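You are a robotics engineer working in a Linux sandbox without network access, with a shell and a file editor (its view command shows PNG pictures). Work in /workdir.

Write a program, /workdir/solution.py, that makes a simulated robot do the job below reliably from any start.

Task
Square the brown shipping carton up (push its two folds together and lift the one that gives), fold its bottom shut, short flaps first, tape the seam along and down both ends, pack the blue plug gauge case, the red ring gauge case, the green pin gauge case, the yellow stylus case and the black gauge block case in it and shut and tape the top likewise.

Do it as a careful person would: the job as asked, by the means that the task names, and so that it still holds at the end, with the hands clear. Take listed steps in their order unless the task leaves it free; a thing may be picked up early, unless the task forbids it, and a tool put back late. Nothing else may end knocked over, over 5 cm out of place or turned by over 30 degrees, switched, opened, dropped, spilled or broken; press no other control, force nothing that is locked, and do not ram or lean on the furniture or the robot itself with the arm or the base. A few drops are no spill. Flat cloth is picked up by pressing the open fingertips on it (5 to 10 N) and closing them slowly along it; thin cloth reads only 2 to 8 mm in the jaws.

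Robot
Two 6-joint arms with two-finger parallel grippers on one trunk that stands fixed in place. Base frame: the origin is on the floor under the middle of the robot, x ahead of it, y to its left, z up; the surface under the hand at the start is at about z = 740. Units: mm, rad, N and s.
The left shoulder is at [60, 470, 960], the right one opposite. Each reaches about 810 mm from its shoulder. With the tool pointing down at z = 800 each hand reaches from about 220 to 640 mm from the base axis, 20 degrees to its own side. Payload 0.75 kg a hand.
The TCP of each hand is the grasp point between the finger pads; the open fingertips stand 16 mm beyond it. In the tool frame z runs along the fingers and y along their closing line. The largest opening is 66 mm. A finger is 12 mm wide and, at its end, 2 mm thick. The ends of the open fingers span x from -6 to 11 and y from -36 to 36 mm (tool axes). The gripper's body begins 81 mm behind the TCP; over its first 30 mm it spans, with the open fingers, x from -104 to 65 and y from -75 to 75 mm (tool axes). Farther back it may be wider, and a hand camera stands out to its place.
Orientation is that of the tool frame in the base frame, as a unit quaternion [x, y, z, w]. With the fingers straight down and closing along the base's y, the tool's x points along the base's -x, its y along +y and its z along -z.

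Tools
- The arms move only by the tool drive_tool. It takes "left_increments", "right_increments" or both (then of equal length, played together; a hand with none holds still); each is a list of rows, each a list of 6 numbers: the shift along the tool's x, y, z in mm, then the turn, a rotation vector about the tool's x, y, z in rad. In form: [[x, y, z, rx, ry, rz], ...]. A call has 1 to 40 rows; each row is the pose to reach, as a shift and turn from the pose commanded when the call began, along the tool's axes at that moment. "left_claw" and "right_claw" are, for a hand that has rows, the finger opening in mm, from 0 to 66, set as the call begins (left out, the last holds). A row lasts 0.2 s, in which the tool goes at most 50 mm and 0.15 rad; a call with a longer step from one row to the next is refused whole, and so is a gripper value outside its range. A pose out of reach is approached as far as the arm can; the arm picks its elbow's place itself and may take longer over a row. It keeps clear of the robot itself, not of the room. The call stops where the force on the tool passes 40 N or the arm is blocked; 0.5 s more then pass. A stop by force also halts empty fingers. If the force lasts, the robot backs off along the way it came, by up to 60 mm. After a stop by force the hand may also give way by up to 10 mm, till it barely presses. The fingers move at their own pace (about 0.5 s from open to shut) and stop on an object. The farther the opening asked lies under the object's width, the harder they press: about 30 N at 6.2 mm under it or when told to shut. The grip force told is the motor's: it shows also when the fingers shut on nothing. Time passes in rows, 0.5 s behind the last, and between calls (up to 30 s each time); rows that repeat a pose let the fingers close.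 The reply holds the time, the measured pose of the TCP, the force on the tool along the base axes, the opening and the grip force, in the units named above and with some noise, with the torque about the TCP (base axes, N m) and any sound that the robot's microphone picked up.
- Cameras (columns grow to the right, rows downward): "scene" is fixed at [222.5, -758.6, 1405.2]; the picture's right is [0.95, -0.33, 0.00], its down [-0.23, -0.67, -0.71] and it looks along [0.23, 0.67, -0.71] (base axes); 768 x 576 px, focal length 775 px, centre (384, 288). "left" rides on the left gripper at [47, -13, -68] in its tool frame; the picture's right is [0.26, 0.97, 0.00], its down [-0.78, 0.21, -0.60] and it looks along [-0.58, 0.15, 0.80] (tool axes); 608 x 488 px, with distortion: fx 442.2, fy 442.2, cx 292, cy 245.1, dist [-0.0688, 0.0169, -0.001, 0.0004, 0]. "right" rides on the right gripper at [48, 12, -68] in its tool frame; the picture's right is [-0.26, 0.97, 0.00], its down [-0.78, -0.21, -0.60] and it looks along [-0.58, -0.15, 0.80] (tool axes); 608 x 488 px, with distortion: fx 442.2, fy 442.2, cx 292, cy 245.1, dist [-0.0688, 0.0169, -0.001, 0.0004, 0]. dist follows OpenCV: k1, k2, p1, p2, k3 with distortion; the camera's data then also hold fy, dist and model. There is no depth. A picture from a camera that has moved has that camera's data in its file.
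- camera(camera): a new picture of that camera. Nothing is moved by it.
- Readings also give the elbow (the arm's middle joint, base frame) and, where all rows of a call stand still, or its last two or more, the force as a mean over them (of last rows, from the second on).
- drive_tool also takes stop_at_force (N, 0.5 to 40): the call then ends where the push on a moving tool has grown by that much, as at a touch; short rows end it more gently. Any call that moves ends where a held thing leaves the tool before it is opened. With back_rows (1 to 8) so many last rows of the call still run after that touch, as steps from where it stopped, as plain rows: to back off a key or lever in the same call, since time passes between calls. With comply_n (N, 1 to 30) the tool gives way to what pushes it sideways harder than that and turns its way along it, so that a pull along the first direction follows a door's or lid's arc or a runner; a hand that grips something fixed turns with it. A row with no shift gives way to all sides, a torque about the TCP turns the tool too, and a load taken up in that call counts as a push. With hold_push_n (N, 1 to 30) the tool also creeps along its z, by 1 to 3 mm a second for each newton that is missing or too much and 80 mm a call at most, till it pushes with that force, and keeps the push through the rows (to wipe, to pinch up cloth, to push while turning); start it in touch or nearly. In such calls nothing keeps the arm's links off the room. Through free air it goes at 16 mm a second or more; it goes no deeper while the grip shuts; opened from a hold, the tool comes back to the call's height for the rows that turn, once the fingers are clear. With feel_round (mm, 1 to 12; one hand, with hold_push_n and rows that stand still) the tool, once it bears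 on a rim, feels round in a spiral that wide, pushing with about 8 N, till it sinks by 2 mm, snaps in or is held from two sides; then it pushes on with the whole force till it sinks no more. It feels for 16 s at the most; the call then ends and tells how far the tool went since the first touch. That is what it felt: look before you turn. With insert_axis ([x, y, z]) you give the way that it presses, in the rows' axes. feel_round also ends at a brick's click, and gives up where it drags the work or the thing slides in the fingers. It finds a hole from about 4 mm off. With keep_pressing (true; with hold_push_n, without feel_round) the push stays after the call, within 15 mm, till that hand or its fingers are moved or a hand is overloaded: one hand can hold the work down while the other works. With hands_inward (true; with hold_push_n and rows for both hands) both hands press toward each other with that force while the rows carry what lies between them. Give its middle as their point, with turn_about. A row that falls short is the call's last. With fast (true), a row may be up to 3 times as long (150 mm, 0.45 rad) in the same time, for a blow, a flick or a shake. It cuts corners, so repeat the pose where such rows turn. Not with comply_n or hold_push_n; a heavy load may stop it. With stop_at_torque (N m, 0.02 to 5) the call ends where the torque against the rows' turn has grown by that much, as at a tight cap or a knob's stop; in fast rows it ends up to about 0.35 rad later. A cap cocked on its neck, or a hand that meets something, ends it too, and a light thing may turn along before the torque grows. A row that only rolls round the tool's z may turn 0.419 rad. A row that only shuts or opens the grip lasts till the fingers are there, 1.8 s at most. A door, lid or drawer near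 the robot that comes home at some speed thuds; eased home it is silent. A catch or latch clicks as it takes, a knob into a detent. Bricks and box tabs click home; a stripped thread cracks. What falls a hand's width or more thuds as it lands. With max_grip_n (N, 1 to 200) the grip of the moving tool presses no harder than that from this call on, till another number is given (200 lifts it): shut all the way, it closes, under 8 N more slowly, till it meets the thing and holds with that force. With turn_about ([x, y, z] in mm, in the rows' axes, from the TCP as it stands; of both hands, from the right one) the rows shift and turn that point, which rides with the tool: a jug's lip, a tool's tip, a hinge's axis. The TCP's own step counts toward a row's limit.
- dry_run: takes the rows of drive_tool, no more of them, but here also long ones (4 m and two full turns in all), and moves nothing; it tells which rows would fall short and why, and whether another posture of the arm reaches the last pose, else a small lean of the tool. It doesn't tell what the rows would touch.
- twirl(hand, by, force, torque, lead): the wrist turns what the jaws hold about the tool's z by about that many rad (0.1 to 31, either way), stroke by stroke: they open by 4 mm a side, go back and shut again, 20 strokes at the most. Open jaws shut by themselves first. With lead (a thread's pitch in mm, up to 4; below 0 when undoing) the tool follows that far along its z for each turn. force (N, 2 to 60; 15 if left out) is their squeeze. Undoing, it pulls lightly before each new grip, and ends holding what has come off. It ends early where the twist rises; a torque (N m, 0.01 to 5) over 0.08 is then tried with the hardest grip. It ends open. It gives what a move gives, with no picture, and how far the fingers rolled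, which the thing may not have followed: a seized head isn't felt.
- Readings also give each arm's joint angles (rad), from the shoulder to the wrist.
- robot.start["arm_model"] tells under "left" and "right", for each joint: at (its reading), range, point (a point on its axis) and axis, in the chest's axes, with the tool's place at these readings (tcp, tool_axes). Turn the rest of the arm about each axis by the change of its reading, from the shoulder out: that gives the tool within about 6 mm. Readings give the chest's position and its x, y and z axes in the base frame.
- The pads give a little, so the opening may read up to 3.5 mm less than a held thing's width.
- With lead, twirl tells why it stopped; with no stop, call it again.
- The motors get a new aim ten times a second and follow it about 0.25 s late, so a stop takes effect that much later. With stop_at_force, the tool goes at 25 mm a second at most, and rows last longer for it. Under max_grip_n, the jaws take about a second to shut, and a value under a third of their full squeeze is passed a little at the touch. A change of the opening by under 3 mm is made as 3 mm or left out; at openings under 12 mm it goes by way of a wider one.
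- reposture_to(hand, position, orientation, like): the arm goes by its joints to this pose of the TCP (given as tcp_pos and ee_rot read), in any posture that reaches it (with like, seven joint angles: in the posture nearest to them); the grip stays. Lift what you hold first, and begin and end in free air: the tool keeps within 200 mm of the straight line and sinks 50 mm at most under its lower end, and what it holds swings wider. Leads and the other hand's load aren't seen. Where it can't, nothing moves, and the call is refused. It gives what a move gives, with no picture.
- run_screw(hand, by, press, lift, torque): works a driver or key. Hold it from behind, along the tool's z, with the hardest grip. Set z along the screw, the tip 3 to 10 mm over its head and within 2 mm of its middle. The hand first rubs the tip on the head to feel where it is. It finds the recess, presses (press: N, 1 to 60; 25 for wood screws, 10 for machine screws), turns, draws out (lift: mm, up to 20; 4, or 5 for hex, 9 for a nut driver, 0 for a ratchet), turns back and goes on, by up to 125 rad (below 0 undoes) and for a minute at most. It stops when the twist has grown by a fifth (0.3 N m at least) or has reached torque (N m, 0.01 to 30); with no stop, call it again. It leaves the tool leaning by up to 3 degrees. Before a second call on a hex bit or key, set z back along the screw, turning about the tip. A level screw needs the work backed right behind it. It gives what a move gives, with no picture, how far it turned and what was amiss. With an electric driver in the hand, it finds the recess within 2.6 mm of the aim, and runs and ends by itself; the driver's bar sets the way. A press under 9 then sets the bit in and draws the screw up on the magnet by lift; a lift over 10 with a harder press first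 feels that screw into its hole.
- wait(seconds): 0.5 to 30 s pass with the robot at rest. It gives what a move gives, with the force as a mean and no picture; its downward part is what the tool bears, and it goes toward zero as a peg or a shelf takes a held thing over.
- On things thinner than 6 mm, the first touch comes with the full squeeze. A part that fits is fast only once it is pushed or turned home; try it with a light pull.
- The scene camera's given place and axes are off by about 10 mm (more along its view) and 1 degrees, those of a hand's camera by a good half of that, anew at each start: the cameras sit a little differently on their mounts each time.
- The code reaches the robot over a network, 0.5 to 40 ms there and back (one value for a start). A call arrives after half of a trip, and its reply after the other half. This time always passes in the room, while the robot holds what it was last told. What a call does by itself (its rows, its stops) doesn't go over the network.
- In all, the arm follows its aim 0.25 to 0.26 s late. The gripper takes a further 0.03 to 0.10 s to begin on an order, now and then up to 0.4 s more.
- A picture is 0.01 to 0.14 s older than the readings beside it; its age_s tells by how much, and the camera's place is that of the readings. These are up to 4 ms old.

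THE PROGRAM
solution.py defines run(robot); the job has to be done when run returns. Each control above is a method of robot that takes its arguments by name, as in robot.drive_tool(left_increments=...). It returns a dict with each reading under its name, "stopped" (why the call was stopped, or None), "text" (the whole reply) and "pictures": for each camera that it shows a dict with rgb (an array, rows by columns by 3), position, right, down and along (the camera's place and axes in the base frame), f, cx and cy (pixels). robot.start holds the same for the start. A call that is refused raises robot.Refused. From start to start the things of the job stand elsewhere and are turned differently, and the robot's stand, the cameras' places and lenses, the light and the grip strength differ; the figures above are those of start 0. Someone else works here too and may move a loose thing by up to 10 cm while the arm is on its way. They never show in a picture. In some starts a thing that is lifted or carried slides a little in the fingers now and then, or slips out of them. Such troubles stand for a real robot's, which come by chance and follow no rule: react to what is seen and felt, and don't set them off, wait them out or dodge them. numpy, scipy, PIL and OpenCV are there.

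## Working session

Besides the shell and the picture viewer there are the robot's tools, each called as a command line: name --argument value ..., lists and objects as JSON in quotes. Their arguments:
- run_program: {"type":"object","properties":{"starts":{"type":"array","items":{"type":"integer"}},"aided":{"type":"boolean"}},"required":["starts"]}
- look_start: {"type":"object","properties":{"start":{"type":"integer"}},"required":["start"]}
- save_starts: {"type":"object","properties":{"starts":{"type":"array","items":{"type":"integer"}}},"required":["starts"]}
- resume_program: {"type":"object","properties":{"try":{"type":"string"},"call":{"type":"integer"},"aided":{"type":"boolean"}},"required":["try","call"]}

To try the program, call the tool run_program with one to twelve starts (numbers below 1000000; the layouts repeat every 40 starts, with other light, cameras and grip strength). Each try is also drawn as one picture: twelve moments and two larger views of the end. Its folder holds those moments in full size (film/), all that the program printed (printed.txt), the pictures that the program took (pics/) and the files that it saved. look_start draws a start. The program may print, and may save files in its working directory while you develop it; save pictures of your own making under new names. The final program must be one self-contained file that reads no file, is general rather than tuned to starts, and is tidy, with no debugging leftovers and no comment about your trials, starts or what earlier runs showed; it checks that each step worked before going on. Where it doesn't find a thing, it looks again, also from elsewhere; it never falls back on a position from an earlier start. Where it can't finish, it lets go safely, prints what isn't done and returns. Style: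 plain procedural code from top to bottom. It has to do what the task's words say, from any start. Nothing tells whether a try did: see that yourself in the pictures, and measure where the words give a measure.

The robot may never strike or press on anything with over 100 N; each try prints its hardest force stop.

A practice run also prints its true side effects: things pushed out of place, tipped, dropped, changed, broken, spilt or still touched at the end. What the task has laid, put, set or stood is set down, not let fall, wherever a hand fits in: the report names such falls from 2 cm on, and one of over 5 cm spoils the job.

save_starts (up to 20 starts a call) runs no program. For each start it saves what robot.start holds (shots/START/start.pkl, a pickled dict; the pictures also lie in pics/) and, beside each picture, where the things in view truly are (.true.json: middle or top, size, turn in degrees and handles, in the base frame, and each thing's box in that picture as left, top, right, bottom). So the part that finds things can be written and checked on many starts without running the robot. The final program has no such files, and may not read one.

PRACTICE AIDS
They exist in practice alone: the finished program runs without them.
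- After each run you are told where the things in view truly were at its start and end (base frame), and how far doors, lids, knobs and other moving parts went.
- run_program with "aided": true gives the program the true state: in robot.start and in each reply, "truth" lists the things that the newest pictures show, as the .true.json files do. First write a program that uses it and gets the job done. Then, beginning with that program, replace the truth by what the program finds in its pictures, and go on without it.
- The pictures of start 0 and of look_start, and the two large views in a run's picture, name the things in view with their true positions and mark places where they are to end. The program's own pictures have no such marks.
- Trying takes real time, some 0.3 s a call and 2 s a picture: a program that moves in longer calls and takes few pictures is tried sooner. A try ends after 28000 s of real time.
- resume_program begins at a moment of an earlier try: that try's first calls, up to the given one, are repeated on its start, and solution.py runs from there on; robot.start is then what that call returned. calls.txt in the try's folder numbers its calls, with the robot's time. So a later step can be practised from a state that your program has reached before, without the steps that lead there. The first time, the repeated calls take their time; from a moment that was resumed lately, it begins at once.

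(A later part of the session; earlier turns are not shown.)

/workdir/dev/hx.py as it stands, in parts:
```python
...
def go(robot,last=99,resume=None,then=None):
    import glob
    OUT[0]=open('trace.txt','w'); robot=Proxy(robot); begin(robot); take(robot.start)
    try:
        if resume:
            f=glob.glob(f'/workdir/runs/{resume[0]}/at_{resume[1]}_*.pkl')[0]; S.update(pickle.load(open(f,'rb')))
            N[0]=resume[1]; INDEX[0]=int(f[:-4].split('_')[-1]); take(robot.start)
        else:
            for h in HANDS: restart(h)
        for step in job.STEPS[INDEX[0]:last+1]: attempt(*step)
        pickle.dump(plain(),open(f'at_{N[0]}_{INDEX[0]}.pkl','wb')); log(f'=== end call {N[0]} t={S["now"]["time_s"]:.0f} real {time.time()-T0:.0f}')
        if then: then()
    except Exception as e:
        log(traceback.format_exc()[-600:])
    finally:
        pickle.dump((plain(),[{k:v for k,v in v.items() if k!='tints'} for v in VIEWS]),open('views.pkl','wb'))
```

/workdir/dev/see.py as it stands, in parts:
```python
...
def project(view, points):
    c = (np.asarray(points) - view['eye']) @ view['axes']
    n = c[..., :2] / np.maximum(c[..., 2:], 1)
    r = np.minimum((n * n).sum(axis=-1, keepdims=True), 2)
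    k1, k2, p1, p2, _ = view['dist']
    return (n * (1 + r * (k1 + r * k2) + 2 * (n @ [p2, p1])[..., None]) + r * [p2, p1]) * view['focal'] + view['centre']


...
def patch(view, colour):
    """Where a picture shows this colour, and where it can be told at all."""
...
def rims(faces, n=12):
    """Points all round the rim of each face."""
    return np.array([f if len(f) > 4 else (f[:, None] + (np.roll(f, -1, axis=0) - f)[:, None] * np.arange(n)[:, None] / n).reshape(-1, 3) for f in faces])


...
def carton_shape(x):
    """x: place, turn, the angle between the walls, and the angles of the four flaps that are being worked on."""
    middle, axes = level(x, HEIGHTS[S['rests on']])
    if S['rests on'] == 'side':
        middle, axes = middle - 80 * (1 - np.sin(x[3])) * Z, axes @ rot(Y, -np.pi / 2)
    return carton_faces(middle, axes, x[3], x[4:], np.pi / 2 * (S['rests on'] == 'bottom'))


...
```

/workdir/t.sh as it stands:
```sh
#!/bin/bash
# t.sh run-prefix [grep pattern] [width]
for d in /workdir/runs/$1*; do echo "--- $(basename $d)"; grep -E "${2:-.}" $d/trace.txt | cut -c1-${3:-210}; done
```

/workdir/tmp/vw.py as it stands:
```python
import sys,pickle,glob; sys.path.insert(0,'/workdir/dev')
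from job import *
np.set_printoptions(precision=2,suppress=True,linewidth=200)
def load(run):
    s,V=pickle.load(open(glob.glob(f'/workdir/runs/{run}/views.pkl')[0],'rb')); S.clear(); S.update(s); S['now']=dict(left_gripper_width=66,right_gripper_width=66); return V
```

run_program --starts '[38,13,27,2]' --aided true

```text
start 38: the program ran to its end; ended at 239 s after 104 calls; force stops 0; side effects: none; picture: runs/062_start38/film.png
truly, at the start (base frame, mm): brown shipping carton middle [410.0, -100.0, 742.0], turned -90.0 degrees; blue plug gauge case middle [492.0, 206.0, 758.0], turned -90.0 degrees; brown shipping carton inside top [365.0, -100.0, 823.0], turned -90.0 degrees; red ring gauge case middle [512.0, 120.0, 759.0], turned -90.0 degrees; green pin gauge case middle [350.0, 120.0, 760.0], turned -90.0 degrees; yellow stylus case middle [365.0, 206.0, 757.0], turned -90.0 degrees; black gauge block case middle [430.0, 120.0, 758.0], turned -90.0 degrees; grey outgoing tray middle [430.0, 160.0, 748.0], turned -90.0 degrees; brown shipping carton left bottom flap middle [323.0, -65.0, 748.0], turned to 0.0 degrees (shut 90.0, open 0.0); brown shipping carton front bottom flap middle [319.0, -100.0, 742.0], turned to 0.0 degrees (shut 90.0, open 0.0); brown shipping carton left wall middle [410.0, -65.0, 748.0], turned to 2.0 degrees (shut 90.0, open 0.0); brown shipping carton back bottom flap middle [319.0, -260.0, 751.0], turned to 0.0 degrees (shut 90.0, open 0.0); brown shipping carton back wall middle [410.0, -260.0, 751.0], turned to 178.0 degrees (shut 90.0, open 0.0); brown shipping carton right bottom flap middle [323.0, -295.0, 745.0], turned to -0.0 degrees (shut 90.0, open 0.0); brown shipping carton left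 top flap middle [497.0, -65.0, 748.0], turned to 0.0 degrees (shut 90.0, open 0.0); brown shipping carton front top flap middle [501.0, -100.0, 742.0], turned to 0.0 degrees (shut 90.0, open 0.0)
truly, at the end (base frame, mm): brown shipping carton middle [304.0, -146.0, 871.0], turned -90.0 degrees; blue plug gauge case middle [492.0, 206.0, 758.0], turned -90.0 degrees; brown shipping carton inside top [386.0, -145.0, 916.0], turned -90.0 degrees; red ring gauge case middle [512.0, 120.0, 759.0], turned -90.0 degrees; green pin gauge case middle [350.0, 120.0, 760.0], turned -90.0 degrees; yellow stylus case middle [365.0, 206.0, 757.0], turned -90.0 degrees; black gauge block case middle [430.0, 120.0, 758.0], turned -90.0 degrees; brown shipping carton left bottom flap middle [386.0, -38.0, 959.0], turned to -0.0 degrees (shut 90.0, open 0.0); brown shipping carton front bottom flap middle [304.0, -146.0, 963.0], turned to 0.1 degrees (shut 90.0, open 0.0); brown shipping carton back bottom flap middle [466.0, -163.0, 963.0], turned to 0.5 degrees (shut 90.0, open 0.0); brown shipping carton left wall middle [386.0, -38.0, 871.0], turned to 83.5 degrees (shut 90.0, open 0.0); brown shipping carton right bottom flap middle [385.0, -271.0, 959.0], turned to 0.0 degrees (shut 90.0, open 0.0); brown shipping carton back wall middle [467.0, -163.0, 871.0], turned to 96.5 degrees (shut 90.0, open 0.0); brown shipping carton right wall middle [385.0, -271.0, 871.0], turned to 83.5 degrees (shut 90.0, open 0.0); brown shipping carton left top flap middle [386.0, -38.0, 784.0], turned to -0.0 degrees (shut 90.0, open 0.0); brown shipping carton front top flap middle [305.0, -146.0, 780.0], turned to 1.3 degrees (shut 90.0, open 0.0)
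truly, parts that move: brown shipping carton left bottom flap turns from 90 (shut) to 0 (open) degrees: 0 at the start, 0 to 0 on the way, -0 at the end; brown shipping carton front bottom flap turns from 90 (shut) to 0 (open) degrees: 0 at the start, 0 to 0.2 on the way, 0.1 at the end; brown shipping carton left wall turns from 90 (shut) to 0 (open) degrees: 2 at the start, 2 to 135 on the way, 83.5 at the end; brown shipping carton back bottom flap turns from 90 (shut) to 0 (open) degrees: 0 at the start, -12.1 to 0.6 on the way, 0.5 at the end; brown shipping carton back wall turns from 90 (shut) to 0 (open) degrees: 178 at the start, 45 to 178 on the way, 96.5 at the end; brown shipping carton right bottom flap turns from 90 (shut) to 0 (open) degrees: -0 at the start, -0 to -0 on the way, 0 at the end; brown shipping carton left top flap turns from 90 (shut) to 0 (open) degrees: 0 at the start, 0 to 0 on the way, -0 at the end; brown shipping carton front top flap turns from 90 (shut) to 0 (open) degrees: 0 at the start, 0 to 1.3 on the way, 1.3 at the end

start 13: the program ran to its end; ended at 126 s after 60 calls; force stops 0; side effects: none; picture: runs/062_start13/film.png
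truly, at the start (base frame, mm): blue plug gauge case middle [549.0, 111.0, 758.0], turned -92.0 degrees; brown shipping carton inside top [450.0, -184.0, 823.0], turned -120.0 degrees; red ring gauge case middle [566.0, 24.0, 759.0], turned -92.0 degrees; green pin gauge case middle [404.0, 30.0, 760.0], turned -92.0 degrees; yellow stylus case middle [422.0, 115.0, 757.0], turned -92.0 degrees; black gauge block case middle [484.0, 27.0, 758.0], turned -92.0 degrees; grey outgoing tray middle [485.0, 67.0, 748.0], turned -92.0 degrees; brown shipping carton back bottom flap middle [329.0, -299.0, 751.0], turned to 0.0 degrees (shut 90.0, open 0.0); brown shipping carton left bottom flap middle [430.0, -132.0, 748.0], turned to 0.0 degrees (shut 90.0, open 0.0); brown shipping carton front bottom flap middle [409.0, -160.0, 742.0], turned to 0.0 degrees (shut 90.0, open 0.0); brown shipping carton right bottom flap middle [315.0, -331.0, 745.0], turned to -0.0 degrees (shut 90.0, open 0.0); brown shipping carton back wall middle [409.0, -345.0, 751.0], turned to 178.0 degrees (shut 90.0, open 0.0); brown shipping carton left wall middle [506.0, -176.0, 748.0], turned to 2.0 degrees (shut 90.0, open 0.0); brown shipping carton right wall middle [391.0, -375.0, 745.0], turned to 2.0 degrees (shut 90.0, open 0.0); brown shipping carton back top flap middle [488.0, -390.0, 751.0], turned to 0.0 degrees (shut 90.0, open 0.0); brown shipping carton front top flap middle [568.0, -252.0, 742.0], turned to 0.0 degrees (shut 90.0, open 0.0)
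truly, at the end (base frame, mm): brown shipping carton middle [488.0, -206.0, 742.0], turned -120.0 degrees; blue plug gauge case middle [549.0, 111.0, 758.0], turned -92.0 degrees; brown shipping carton inside top [450.0, -184.0, 823.0], turned -120.0 degrees; red ring gauge case middle [566.0, 24.0, 759.0], turned -92.0 degrees; green pin gauge case middle [404.0, 30.0, 760.0], turned -92.0 degrees; yellow stylus case middle [422.0, 115.0, 757.0], turned -92.0 degrees; black gauge block case middle [484.0, 27.0, 758.0], turned -92.0 degrees; brown shipping carton left bottom flap middle [430.0, -132.0, 748.0], turned to 0.0 degrees (shut 90.0, open 0.0); brown shipping carton right top flap middle [467.0, -419.0, 745.0], turned to -0.0 degrees (shut 90.0, open 0.0); brown shipping carton front bottom flap middle [409.0, -160.0, 742.0], turned to 0.0 degrees (shut 90.0, open 0.0); brown shipping carton back top flap middle [488.0, -390.0, 751.0], turned to 0.0 degrees (shut 90.0, open 0.0); brown shipping carton left wall middle [506.0, -176.0, 748.0], turned to 2.0 degrees (shut 90.0, open 0.0); brown shipping carton right wall middle [391.0, -375.0, 745.0], turned to 2.0 degrees (shut 90.0, open 0.0); brown shipping carton back wall middle [409.0, -345.0, 751.0], turned to 178.0 degrees (shut 90.0, open 0.0); grey outgoing tray middle [485.0, 67.0, 748.0], turned -92.0 degrees; red tape gun middle [544.0, -626.0, 769.0], turned 10.0 degrees
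truly, parts that move: brown shipping carton back bottom flap turns from 90 (shut) to 0 (open) degrees: 0 at the start, 0 to 0 on the way, 0 at the end; brown shipping carton left bottom flap turns from 90 (shut) to 0 (open) degrees: 0 at the start, 0 to 0 on the way, 0 at the end; brown shipping carton front bottom flap turns from 90 (shut) to 0 (open) degrees: 0 at the start, 0 to 0 on the way, 0 at the end; brown shipping carton right bottom flap turns from 90 (shut) to 0 (open) degrees: -0 at the start, -0 to -0 on the way, -0 at the end; brown shipping carton back wall turns from 90 (shut) to 0 (open) degrees: 178 at the start, 178 to 178 on the way, 178 at the end; brown shipping carton left wall turns from 90 (shut) to 0 (open) degrees: 2 at the start, 2 to 2 on the way, 2 at the end; brown shipping carton right wall turns from 90 (shut) to 0 (open) degrees: 2 at the start, 2 to 2 on the way, 2 at the end; brown shipping carton back top flap turns from 90 (shut) to 0 (open) degrees: 0 at the start, 0 to 0 on the way, 0 at the end

start 27: the program ran to its end; ended at 101 s after 47 calls; force stops 0; side effects: none; picture: runs/062_start27/film.png
truly, at the start (base frame, mm): brown shipping carton middle [314.0, -8.0, 742.0], turned -113.0 degrees; blue plug gauge case middle [392.0, 306.0, 758.0], turned -90.0 degrees; brown shipping carton inside top [273.0, 9.0, 823.0], turned -113.0 degrees; red ring gauge case middle [412.0, 220.0, 759.0], turned -90.0 degrees; green pin gauge case middle [250.0, 220.0, 760.0], turned -90.0 degrees; yellow stylus case middle [265.0, 306.0, 757.0], turned -90.0 degrees; black gauge block case middle [330.0, 220.0, 758.0], turned -90.0 degrees; grey outgoing tray middle [330.0, 260.0, 748.0], turned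 -90.0 degrees; brown shipping carton left wall middle [327.0, 24.0, 748.0], turned to 2.0 degrees (shut 90.0, open 0.0); brown shipping carton left bottom flap middle [247.0, 58.0, 748.0], turned to 0.0 degrees (shut 90.0, open 0.0); brown shipping carton front bottom flap middle [229.0, 27.0, 742.0], turned to 0.0 degrees (shut 90.0, open 0.0); brown shipping carton left top flap middle [408.0, -10.0, 748.0], turned to 0.0 degrees (shut 90.0, open 0.0); brown shipping carton front top flap middle [398.0, -44.0, 742.0], turned to 0.0 degrees (shut 90.0, open 0.0); brown shipping carton back wall middle [251.0, -156.0, 751.0], turned to 178.0 degrees (shut 90.0, open 0.0); brown shipping carton back bottom flap middle [167.0, -120.0, 751.0], turned to 0.0 degrees (shut 90.0, open 0.0); brown shipping carton back top flap middle [335.0, -191.0, 751.0], turned to 0.0 degrees (shut 90.0, open 0.0)
truly, at the end (base frame, mm): brown shipping carton middle [314.0, -8.0, 742.0], turned -113.0 degrees; blue plug gauge case middle [392.0, 306.0, 758.0], turned -90.0 degrees; brown shipping carton inside top [273.0, 9.0, 823.0], turned -113.0 degrees; red ring gauge case middle [412.0, 220.0, 759.0], turned -90.0 degrees; green pin gauge case middle [250.0, 220.0, 760.0], turned -90.0 degrees; yellow stylus case middle [265.0, 306.0, 757.0], turned -90.0 degrees; black gauge block case middle [330.0, 220.0, 758.0], turned -90.0 degrees; yellow polishing cloth middle [301.0, -633.0, 759.0], its own corners [[245.0, -635.0, 741.0], [300.0, -715.0, 741.0], [351.0, -712.0, 745.0], [290.0, -494.0, 741.0]], 27% lying open; red tape gun middle [345.0, -332.0, 769.0], turned -9.0 degrees; brown shipping carton right top flap middle [318.0, -222.0, 745.0], turned to -0.0 degrees (shut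 90.0, open 0.0); grey outgoing tray middle [330.0, 260.0, 748.0], turned -90.0 degrees; brown shipping carton right wall middle [237.0, -188.0, 745.0], turned to 2.0 degrees (shut 90.0, open 0.0); brown shipping carton back top flap middle [335.0, -191.0, 751.0], turned to 0.0 degrees (shut 90.0, open 0.0); brown shipping carton back wall middle [251.0, -156.0, 751.0], turned to 178.0 degrees (shut 90.0, open 0.0); brown shipping carton back bottom flap middle [167.0, -120.0, 751.0], turned to 0.0 degrees (shut 90.0, open 0.0); brown shipping carton left bottom flap middle [247.0, 58.0, 748.0], turned to 0.0 degrees (shut 90.0, open 0.0)
truly, parts that move: brown shipping carton left wall turns from 90 (shut) to 0 (open) degrees: 2 at the start, 2 to 2 on the way, 2 at the end; brown shipping carton left bottom flap turns from 90 (shut) to 0 (open) degrees: 0 at the start, 0 to 0 on the way, 0 at the end; brown shipping carton front bottom flap turns from 90 (shut) to 0 (open) degrees: 0 at the start, 0 to 0 on the way, 0 at the end; brown shipping carton left top flap turns from 90 (shut) to 0 (open) degrees: 0 at the start, 0 to 0 on the way, 0 at the end; brown shipping carton front top flap turns from 90 (shut) to 0 (open) degrees: 0 at the start, 0 to 0 on the way, 0 at the end; brown shipping carton back wall turns from 90 (shut) to 0 (open) degrees: 178 at the start, 178 to 178 on the way, 178 at the end; brown shipping carton back bottom flap turns from 90 (shut) to 0 (open) degrees: 0 at the start, 0 to 0 on the way, 0 at the end; brown shipping carton back top flap turns from 90 (shut) to 0 (open) degrees: 0 at the start, 0 to 0 on the way, 0 at the end

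start 2: the program ran to its end; ended at 254 s after 105 calls; force stops 0; side effects: none; picture: runs/062_start2/film.png
truly, at the start (base frame, mm): brown shipping carton middle [509.0, -1.0, 742.0], turned -106.0 degrees; blue plug gauge case middle [351.0, 207.0, 758.0], turned 91.0 degrees; brown shipping carton inside top [466.0, 11.0, 823.0], turned -106.0 degrees; red ring gauge case middle [329.0, 293.0, 759.0], turned 91.0 degrees; green pin gauge case middle [491.0, 295.0, 760.0], turned 91.0 degrees; yellow stylus case middle [478.0, 209.0, 757.0], turned 91.0 degrees; black gauge block case middle [411.0, 294.0, 758.0], turned 91.0 degrees; brown shipping carton back bottom flap middle [378.0, -130.0, 751.0], turned to 0.0 degrees (shut 90.0, open 0.0); grey outgoing tray middle [412.0, 254.0, 748.0], turned 91.0 degrees; brown shipping carton front bottom flap middle [421.0, 24.0, 742.0], turned to 0.0 degrees (shut 90.0, open 0.0); brown shipping carton left bottom flap middle [434.0, 57.0, 748.0], turned to 0.0 degrees (shut 90.0, open 0.0); brown shipping carton back wall middle [466.0, -155.0, 751.0], turned to 178.0 degrees (shut 90.0, open 0.0); brown shipping carton left wall middle [519.0, 33.0, 748.0], turned to 2.0 degrees (shut 90.0, open 0.0); brown shipping carton back top flap middle [554.0, -179.0, 751.0], turned to 0.0 degrees (shut 90.0, open 0.0); brown shipping carton front top flap middle [597.0, -25.0, 742.0], turned to 0.0 degrees (shut 90.0, open 0.0); brown shipping carton left top flap middle [603.0, 9.0, 748.0], turned to 0.0 degrees (shut 90.0, open 0.0)
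truly, at the end (base frame, mm): brown shipping carton middle [286.0, -133.0, 871.0], turned -90.0 degrees; blue plug gauge case middle [351.0, 207.0, 758.0], turned 91.0 degrees; red ring gauge case middle [329.0, 293.0, 759.0], turned 91.0 degrees; green pin gauge case middle [491.0, 295.0, 760.0], turned 91.0 degrees; yellow stylus case middle [478.0, 209.0, 757.0], turned 91.0 degrees; black gauge block case middle [411.0, 294.0, 758.0], turned 91.0 degrees; brown shipping carton front bottom flap middle [286.0, -133.0, 963.0], turned to 0.1 degrees (shut 90.0, open 0.0); brown shipping carton right bottom flap middle [366.0, -263.0, 959.0], turned to -0.0 degrees (shut 90.0, open 0.0); brown shipping carton right wall middle [366.0, -263.0, 871.0], turned to 80.5 degrees (shut 90.0, open 0.0); brown shipping carton left bottom flap middle [367.0, -30.0, 959.0], turned to 0.3 degrees (shut 90.0, open 0.0); brown shipping carton back bottom flap middle [447.0, -159.0, 963.0], turned to 0.9 degrees (shut 90.0, open 0.0); brown shipping carton left wall middle [367.0, -29.0, 871.0], turned to 80.5 degrees (shut 90.0, open 0.0); brown shipping carton right top flap middle [366.0, -263.0, 784.0], turned to 0.0 degrees (shut 90.0, open 0.0); brown shipping carton front top flap middle [287.0, -133.0, 780.0], turned to 1.4 degrees (shut 90.0, open 0.0); brown shipping carton back wall middle [447.0, -159.0, 871.0], turned to 99.5 degrees (shut 90.0, open 0.0); brown shipping carton left top flap middle [367.0, -29.0, 784.0], turned to 0.0 degrees (shut 90.0, open 0.0)
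truly, parts that move: brown shipping carton back bottom flap turns from 90 (shut) to 0 (open) degrees: 0 at the start, -13.5 to 1 on the way, 0.9 at the end; brown shipping carton front bottom flap turns from 90 (shut) to 0 (open) degrees: 0 at the start, -0.1 to 0.1 on the way, 0.1 at the end; brown shipping carton left bottom flap turns from 90 (shut) to 0 (open) degrees: 0 at the start, 0 to 0.4 on the way, 0.3 at the end; brown shipping carton back wall turns from 90 (shut) to 0 (open) degrees: 178 at the start, 45 to 178 on the way, 99.5 at the end; brown shipping carton left wall turns from 90 (shut) to 0 (open) degrees: 2 at the start, 2 to 135 on the way, 80.5 at the end; brown shipping carton back top flap turns from 90 (shut) to 0 (open) degrees: 0 at the start, 0 to 0.2 on the way, 0.2 at the end; brown shipping carton front top flap turns from 90 (shut) to 0 (open) degrees: 0 at the start, 0 to 1.4 on the way, 1.4 at the end; brown shipping carton left top flap turns from 90 (shut) to 0 (open) degrees: 0 at the start, 0 to 0 on the way, 0 at the end
```

```bash
cd /workdir; sed -i "s/        log(traceback.format_exc()\[-600:\])/        log('FAILED')/" dev/hx.py; ./t.sh 062 '^(#|===|  !!|   \.)' 170 | grep -v -E '(blue|green|yellow) \[|slide_gun r'
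```

```text
--- 062_start13
=== step 0 survey call 2 t=2 real 2
   . 47 edge 282.0 flat [459 -275 -1] [96 88]
   . 47 gun [589 -563 0] [73 97]
   . 47 red [576 26 2] [52 96] [566 24 759] y-92
   . 47 black [494 28 -2] [67 72] [484 27 758] y-92
=== step 1 slide_gun call 47 t=100 real 178
   . 49 gun [554 -576 5] [87 97] [541 -576 769] y4
#51 approach<slide r[563 -566 802] e[-1 0 -2] F[0 0 2] w0   | M[449 -275 746] y-30 t-0,0 
   . 56 gun [557 -625 11] [91 92] [544 -626 769] y10
=== step 2 square call 56 t=118 real 206
   . 60 locate side [459 -275] [-30 0 1 -2 -2 0] q0.99 | M[449 -275 746] y-30 t-0,-0
   . 60 plan [-105 -50] 24.0 8 9
  !!  Trouble('the left hand has no room to slide the carton') ['square:172', 'lay_out:165', 'slide:134', 'check:15']
--- 062_start2
=== step 0 survey call 2 t=2 real 2
   . 47 edge 273.0 flat [490 -77 0] [96 90]
   . 47 gun [496 -376 0] [67 94]
   . 47 red [332 294 0] [72 89] [329 293 759] y91
   . 47 black [414 295 -2] [66 73] [411 294 758] y91
=== step 1 slide_gun call 47 t=104 real 189
   . 49 gun [459 -379 -10] [89 91] [456 -378 769] y-10
#51 approach<slide r[470 -372 804] e[0 0 0] F[0 0 2] w0   | M[487 -78 746] y-16 t-0,0 
   . 56 gun [459 -424 -10] [83 93] [456 -423 769] y-10
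=== step 2 square call 56 t=122 real 220
   . 60 locate side [490 -77] [-16 1 2 0 0 6] q0.90 | M[487 -78 746] y-16 t-0,0
   . 60 plan [-105 -80] 12.0 0 10
#63 approach<slide l[438 108 756] e[-1 -1 -1] F[1 0 2] w0 r[495 -204 756] e[-1 0 -1] F[1 1 2] w0   | M[487 -78 747] y-16 t-0,0 
#64 slide<lay_out l[437 109 750] e[-2 0 1] F[0 0 10] w0 r[494 -205 753] e[-2 -1 4] F[-3 -2 22] w0   | M[487 -78 747] y-16 t0,-0 
#65 slide<lay_out l[296 15 749] e[0 1 0] F[-2 10 9] w0 r[419 -280 753] e[3 0 4] F[8 5 9] w0   | M[386 -156 746] y-3 t0,-0 
#66 slide<lay_out l[296 15 807] e[-1 1 -2] F[0 0 -3] w0 r[417 -281 806] e[1 -1 -3] F[0 0 -4] w0   | M[384 -157 747] y-4 t-0,0 
   . 70 locate side [387 -159] [-4 2 6 -1 0 6] q0.93 | M[384 -157 747] y-4 t-0,0
   . 70 plan [0 0] 0.0 0 12
#73 square l[402 53 741] e[-1 3 0] F[-8 10 15] w0 r[367 -376 740] e[-4 0 1] F[-4 -1 13] w66   | M[384 -157 747] y-4 t-0,0 
#74 square l[396 35 741] e[-6 -5 0] F[-6 23 8] w0 r[371 -366 740] e[0 0 1] F[-7 -24 6] w66   | M[384 -162 747] y-4 t-0,0 
#75 square l[397 34 742] e[-6 -5 1] F[-6 20 7] w0 r[371 -360 776] e[0 0 0] F[-1 -18 -3] w66   | LW=15 M[384 -159 764] y-4 t0,0 
#76 square l[397 35 741] e[-5 -5 0] F[-7 10 8] w0 r[376 -320 852] e[1 0 1] F[-5 -10 6] w66   | LW=46 M[387 -139 802] y-3 t-0,-0 
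#77 square l[397 35 741] e[-5 -5 0] F[3 -4 6] w0 r[378 -273 886] e[0 2 1] F[-5 -10 10] w66   | LW=68 M[388 -114 818] y-4 t0,0 
#78 square l[398 35 741] e[-5 -5 0] F[1 -7 2] w0 r[380 -243 896] e[-1 3 0] F[-4 -9 14] w66   | LW=79 M[389 -99 823] y-4 t0,0 
#79 square l[410 149 938] e[0 0 -3] F[0 -1 -4] w0   | LW=79 M[389 -98 822] y-4 t0,-0 
#80 square r[398 -95 854] e[5 -8 6] F[-6 -15 13] w66   | LW=135 M[395 -20 800] y-4 t-0,0 
#81 square l[413 150 947] e[2 0 6] F[2 -1 -1] w0 r[398 -93 854] e[5 -7 6] F[0 -4 16] w66   | LW=135 M[395 -19 800] y-5 t-0,-0 
#82 square r[380 -250 894] e[0 -1 -2] F[4 5 0] w66   | LW=93 M[389 -73 823] y-5 t-0,0 
#83 square r[379 -269 954] e[1 0 -2] F[0 0 -3] w66   | LW=93 M[389 -73 823] y-5 t-0,-0 
   . 87 locate side [392 -72] [-5 93 7 -1 1 1] q0.86 | LW=93 M[389 -73 823] y-5 t-0,0
=== step 3 stand_up call 87 t=216 real 391
   . 87 place [370 -165 0] 13.0
#89 approach<stand_up r[323 -69 910] e[0 -1 -1] F[0 0 2] w60   | LW=93 M[388 -73 823] y-5 t-0,0 
#90 stand_up r[324 -68 911] e[1 -1 -1] F[0 -2 4] w3   | BBF=-14 LW=93 M[391 -73 824] y-5 t0,0 
#91 stand_up r[450 -165 944] e[-1 2 4] F[-7 -3 3] w2   | LW=80 M[367 -147 872] y0 t0,90 
#92 stand_up r[451 -165 944] e[-1 2 4] F[4 3 1] w30   | LW=80 M[367 -146 871] y-0 t-0,90 
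#93 stand_up r[450 -168 1019] e[-2 -1 -1] F[-7 -6 -3] w30   | LW=80 M[367 -146 871] y-0 t-0,90 
   . 97 locate flaps [367 -146] [0 81 2 0 0 1] q0.66 | LW=80 M[367 -146 872] y-0 t0,90
   . 97 locate flaps [367 -146] [0 81 2 0 0 1] q0.66 | LW=80 M[367 -146 872] y-0 t0,90
   . 97 locate flaps [367 -146] [0 81 2 0 0 1] q0.66 | LW=80 M[367 -146 872] y-0 t0,90
   . 97 locate flaps [367 -146] [0 81 2 0 0 1] q0.66 | LW=80 M[367 -146 872] y-0 t0,90
   . 97 locate flaps [367 -146] [0 81 2 0 0 1] q0.66 | LW=80 M[367 -146 872] y-0 t0,90
   . 97 locate flaps [367 -146] [0 81 2 0 0 1] q0.67 | LW=80 M[367 -146 872] y-0 t0,90
   . 97 locate flaps [367 -146] [0 81 2 0 0 1] q0.67 | LW=80 M[367 -146 872] y-0 t0,90
   . 101 locate flaps [367 -146] [0 81 2 -2 0 0] q0.60 | LW=80 M[367 -146 871] y-0 t-0,90
   . 101 locate flaps [367 -146] [0 81 2 -2 0 0] q0.60 | LW=80 M[367 -146 871] y-0 t-0,90
   . 101 locate flaps [367 -146] [0 81 2 -2 0 0] q0.60 | LW=80 M[367 -146 871] y-0 t-0,90
   . 101 locate flaps [367 -146] [0 81 2 -2 0 0] q0.60 | LW=80 M[367 -146 871] y-0 t-0,90
   . 101 locate flaps [367 -146] [0 81 2 -2 0 0] q0.60 | LW=80 M[367 -146 871] y-0 t-0,90
   . 101 locate flaps [367 -146] [0 81 2 -2 0 0] q0.60 | LW=80 M[367 -146 871] y-0 t-0,90
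   . 101 locate flaps [367 -146] [0 81 2 -2 0 0] q0.60 | LW=80 M[367 -146 871] y-0 t-0,90
   . 105 locate flaps [368 -145] [0 81 1 -1 0 -1] q0.59 | LW=80 M[367 -146 871] y-0 t-0,90
   . 105 locate flaps [368 -145] [0 81 1 -1 0 -1] q0.59 | LW=80 M[367 -146 871] y-0 t-0,90
   . 105 locate flaps [368 -145] [0 81 1 -1 0 -1] q0.59 | LW=80 M[367 -146 871] y-0 t-0,90
   . 105 locate flaps [368 -145] [0 81 1 -1 0 -1] q0.60 | LW=80 M[367 -146 871] y-0 t-0,90
   . 105 locate flaps [368 -145] [0 81 1 -1 0 -1] q0.60 | LW=80 M[367 -146 871] y-0 t-0,90
   . 105 locate flaps [368 -145] [0 81 1 -1 0 -1] q0.60 | LW=80 M[367 -146 871] y-0 t-0,90
   . 105 locate flaps [368 -145] [0 81 1 -1 0 -1] q0.60 | LW=80 M[367 -146 871] y-0 t-0,90
  !!  Trouble('the carton is not to be seen') ['stand_up:212', 'locate:74']
--- 062_start27
=== step 0 survey call 2 t=2 real 2
   . 47 edge 411.0 flat [285 -83 0] [51 85]
   . 47 gun None [48 0]
  !!  Trouble('the tape gun is not to be seen') ['survey:111', 'check:15']
--- 062_start38
=== step 0 survey call 2 t=2 real 2
   . 47 edge 225.0 flat [410 -182 0] [95 82]
   . 47 gun [472 -461 0] [68 94]
   . 47 red [512 121 0] [57 94] [512 120 759] y-90
   . 47 black [431 120 -2] [91 97] [430 120 758] y-90
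=== step 1 slide_gun call 47 t=100 real 175
   . 49 gun [435 -471 0] [87 86] [435 -470 769] y0
#51 approach<slide r[444 -462 803] e[-1 0 -1] F[2 0 3] w0   | M[410 -180 746] y-0 t-0,0 
   . 56 gun [440 -512 4] [87 96] [437 -513 769] y4
=== step 2 square call 56 t=118 real 210
   . 60 locate side [411 -179] [0 1 1 3 -1 4] q0.80 | M[410 -180 747] y-0 t-0,-0
   . 60 plan [-15 -20] 0.0 0 9
#62 approach<slide r[412 -179 756] e[1 0 -1] F[2 0 2] w0   | M[410 -180 746] y0 t-0,-0 
#63 slide<lay_out r[411 -179 753] e[0 -1 4] F[-3 -4 24] w0   | M[410 -180 746] y-0 t0,0 
#64 slide<lay_out r[398 -197 753] e[2 1 4] F[7 8 10] w0   | M[397 -198 746] y0 t0,0 
#65 slide<lay_out r[397 -200 807] e[1 -1 -2] F[-1 -1 -5] w0   | M[395 -199 746] y0 t-0,0 
   . 69 locate side [396 -200] [0 1 0 3 0 4] q0.81 | M[395 -199 746] y0 t-0,0
   . 69 plan [0 0] 0.0 0 9
#72 square l[396 9 740] e[-2 0 -1] F[-9 10 10] w0 r[394 -418 740] e[-1 0 0] F[-1 0 9] w66   | M[395 -199 746] y0 t-0,-0 
#73 square l[386 -10 741] e[-11 -8 0] F[-6 21 7] w0 r[394 -407 740] e[0 1 1] F[-8 -22 11] w66   | M[397 -204 746] y0 t-0,-0 
#74 square l[388 -8 740] e[-9 -7 -1] F[-7 20 8] w0 r[395 -401 775] e[0 2 0] F[-1 -16 -3] w66   | LW=15 M[398 -200 764] y0 t0,-0 
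#75 square l[389 -8 741] e[-9 -7 0] F[-6 6 10] w0 r[396 -361 851] e[1 1 0] F[0 -6 -1] w66   | LW=46 M[398 -180 801] y0 t0,-0 
#76 square l[389 -6 740] e[-8 -5 -1] F[3 -6 1] w0 r[395 -315 884] e[0 2 -1] F[-4 -9 7] w66   | LW=66 M[399 -155 817] y-0 t0,0 
#77 square l[390 -5 740] e[-7 -4 -1] F[3 -7 1] w0 r[395 -286 895] e[-1 2 -2] F[-1 -9 13] w66   | LW=77 M[399 -140 821] y-0 t0,-0 
#78 square l[397 109 937] e[-1 1 -4] F[1 -1 -3] w0   | LW=77 M[399 -139 822] y-0 t0,-0 
#79 square r[402 -137 854] e[5 -10 5] F[-6 -13 13] w66   | LW=135 M[401 -65 800] y-1 t-0,-0 
#80 square l[398 110 944] e[0 1 3] F[2 -2 -1] w0 r[402 -135 854] e[6 -8 6] F[-1 -5 15] w66   | LW=135 M[401 -63 800] y-1 t-0,-0 
#81 square r[395 -291 893] e[0 0 -3] F[5 5 -1] w66   | LW=93 M[399 -116 823] y-1 t-0,0 
#82 square r[396 -310 954] e[1 1 -2] F[0 1 -3] w66   | LW=93 M[399 -116 823] y-1 t-0,0 
   . 86 locate side [400 -115] [-1 93 -4 3 2 0] q0.82 | LW=93 M[399 -116 823] y-1 t-0,0
=== step 3 stand_up call 86 t=201 real 371
   . 86 place [385 -165 0] 21.81
#88 approach<stand_up r[331 -115 911] e[-1 0 0] F[-2 -4 2] w60   | LW=93 M[399 -116 823] y-1 t-0,-0 
#89 stand_up r[332 -113 912] e[0 2 1] F[-1 -4 3] w4   | BBF=-12 LW=92 M[402 -115 825] y-2 t-0,1 
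#90 stand_up r[466 -166 944] e[0 1 4] F[-8 -5 0] w3   | LW=84 M[385 -154 872] y-0 t0,90 
#91 stand_up r[467 -167 944] e[0 0 4] F[-2 0 -1] w30   | LW=84 M[385 -154 871] y0 t0,90 
#92 stand_up r[467 -168 1018] e[0 -1 -2] F[-9 -6 -5] w30   | LW=84 M[385 -154 871] y0 t0,90 
   . 96 locate flaps [384 -153] [0 83 5 1 0 0] q0.69 | LW=84 M[385 -155 871] y0 t-0,90
   . 96 locate flaps [384 -153] [0 83 5 1 0 0] q0.69 | LW=84 M[385 -155 871] y0 t-0,90
   . 96 locate flaps [384 -153] [0 83 5 1 0 0] q0.69 | LW=84 M[385 -155 871] y0 t-0,90
   . 96 locate flaps [384 -153] [0 83 5 1 0 0] q0.69 | LW=84 M[385 -155 871] y0 t-0,90
   . 96 locate flaps [384 -153] [0 83 5 1 0 0] q0.69 | LW=84 M[385 -155 871] y0 t-0,90
   . 96 locate flaps [384 -153] [0 83 5 1 0 0] q0.70 | LW=84 M[385 -155 871] y0 t-0,90
   . 96 locate flaps [384 -153] [0 83 5 1 0 0] q0.70 | LW=84 M[385 -155 871] y0 t-0,90
   . 100 locate flaps [386 -155] [0 83 2 0 0 0] q0.65 | LW=84 M[385 -155 871] y0 t-0,90
   . 100 locate flaps [386 -155] [0 83 2 0 0 0] q0.65 | LW=84 M[385 -155 871] y0 t-0,90
   . 100 locate flaps [386 -155] [0 83 2 0 0 0] q0.65 | LW=84 M[385 -155 871] y0 t-0,90
   . 100 locate flaps [386 -155] [0 83 2 0 0 0] q0.65 | LW=84 M[385 -155 871] y0 t-0,90
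   . 100 locate flaps [386 -155] [0 83 2 0 0 0] q0.65 | LW=84 M[385 -155 871] y0 t-0,90
   . 100 locate flaps [386 -155] [0 83 2 0 0 0] q0.65 | LW=84 M[385 -155 871] y0 t-0,90
   . 100 locate flaps [386 -155] [0 83 2 0 0 0] q0.65 | LW=84 M[385 -155 871] y0 t-0,90
   . 104 locate flaps [386 -155] [0 83 1 0 1 0] q0.69 | LW=84 M[385 -155 871] y0 t-0,90
   . 104 locate flaps [386 -155] [0 83 1 0 1 0] q0.69 | LW=84 M[385 -155 871] y0 t-0,90
   . 104 locate flaps [386 -155] [0 83 1 0 1 0] q0.69 | LW=84 M[385 -155 871] y0 t-0,90
   . 104 locate flaps [386 -155] [0 83 1 0 1 0] q0.69 | LW=84 M[385 -155 871] y0 t-0,90
   . 104 locate flaps [386 -155] [0 83 1 0 1 0] q0.69 | LW=84 M[385 -155 871] y0 t-0,90
   . 104 locate flaps [386 -155] [0 83 1 0 1 0] q0.69 | LW=84 M[385 -155 871] y0 t-0,90
   . 104 locate flaps [386 -155] [0 83 1 0 1 0] q0.69 | LW=84 M[385 -155 871] y0 t-0,90
  !!  Trouble('the carton is not to be seen') ['stand_up:212', 'locate:74']
```

```bash
cd /workdir/tmp; cat >> vw.py <<'E'
def overlay(v,colour,faces,scale=1):
    im=v['rgb'].copy(); m,k=patch(v,colour); im[k==0]=im[k==0]//2+np.uint8([0,0,70])
    im[cv2.morphologyEx(m,cv2.MORPH_GRADIENT,np.ones((2,2)))>0]=(0,255,0)
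    for f in np.int32(np.round(project(v,rims(faces)))): cv2.polylines(im,[f],True,(255,0,255),1)
    return im[...,::-1]
def sheet(ims,cols,name='a.png'):
    ims=list(ims)
    while len(ims)%cols: ims.append(np.zeros_like(ims[0]))
    cv2.imwrite(name,np.vstack([np.hstack(ims[i:i+cols]) for i in range(0,len(ims),cols)]))
E
cat > e3.py <<'E'
from vw import *
import time
V=load('062_start38')[-6:]
t=time.time(); x,q=fit(V,'brown',carton_shape,S['carton'],np.r_[40,40,.25,.05,[.08]*4]); print(x,q,time.time()-t)
sheet([overlay(v,'brown',carton_shape(x)) for v in V],3)
E
python3 e3.py
```

```text
[ 386.38 -154.92    0.      1.44    0.02   -0.01    0.01   -0.  ] 0.6875515251442704 0.5409448146820068
```

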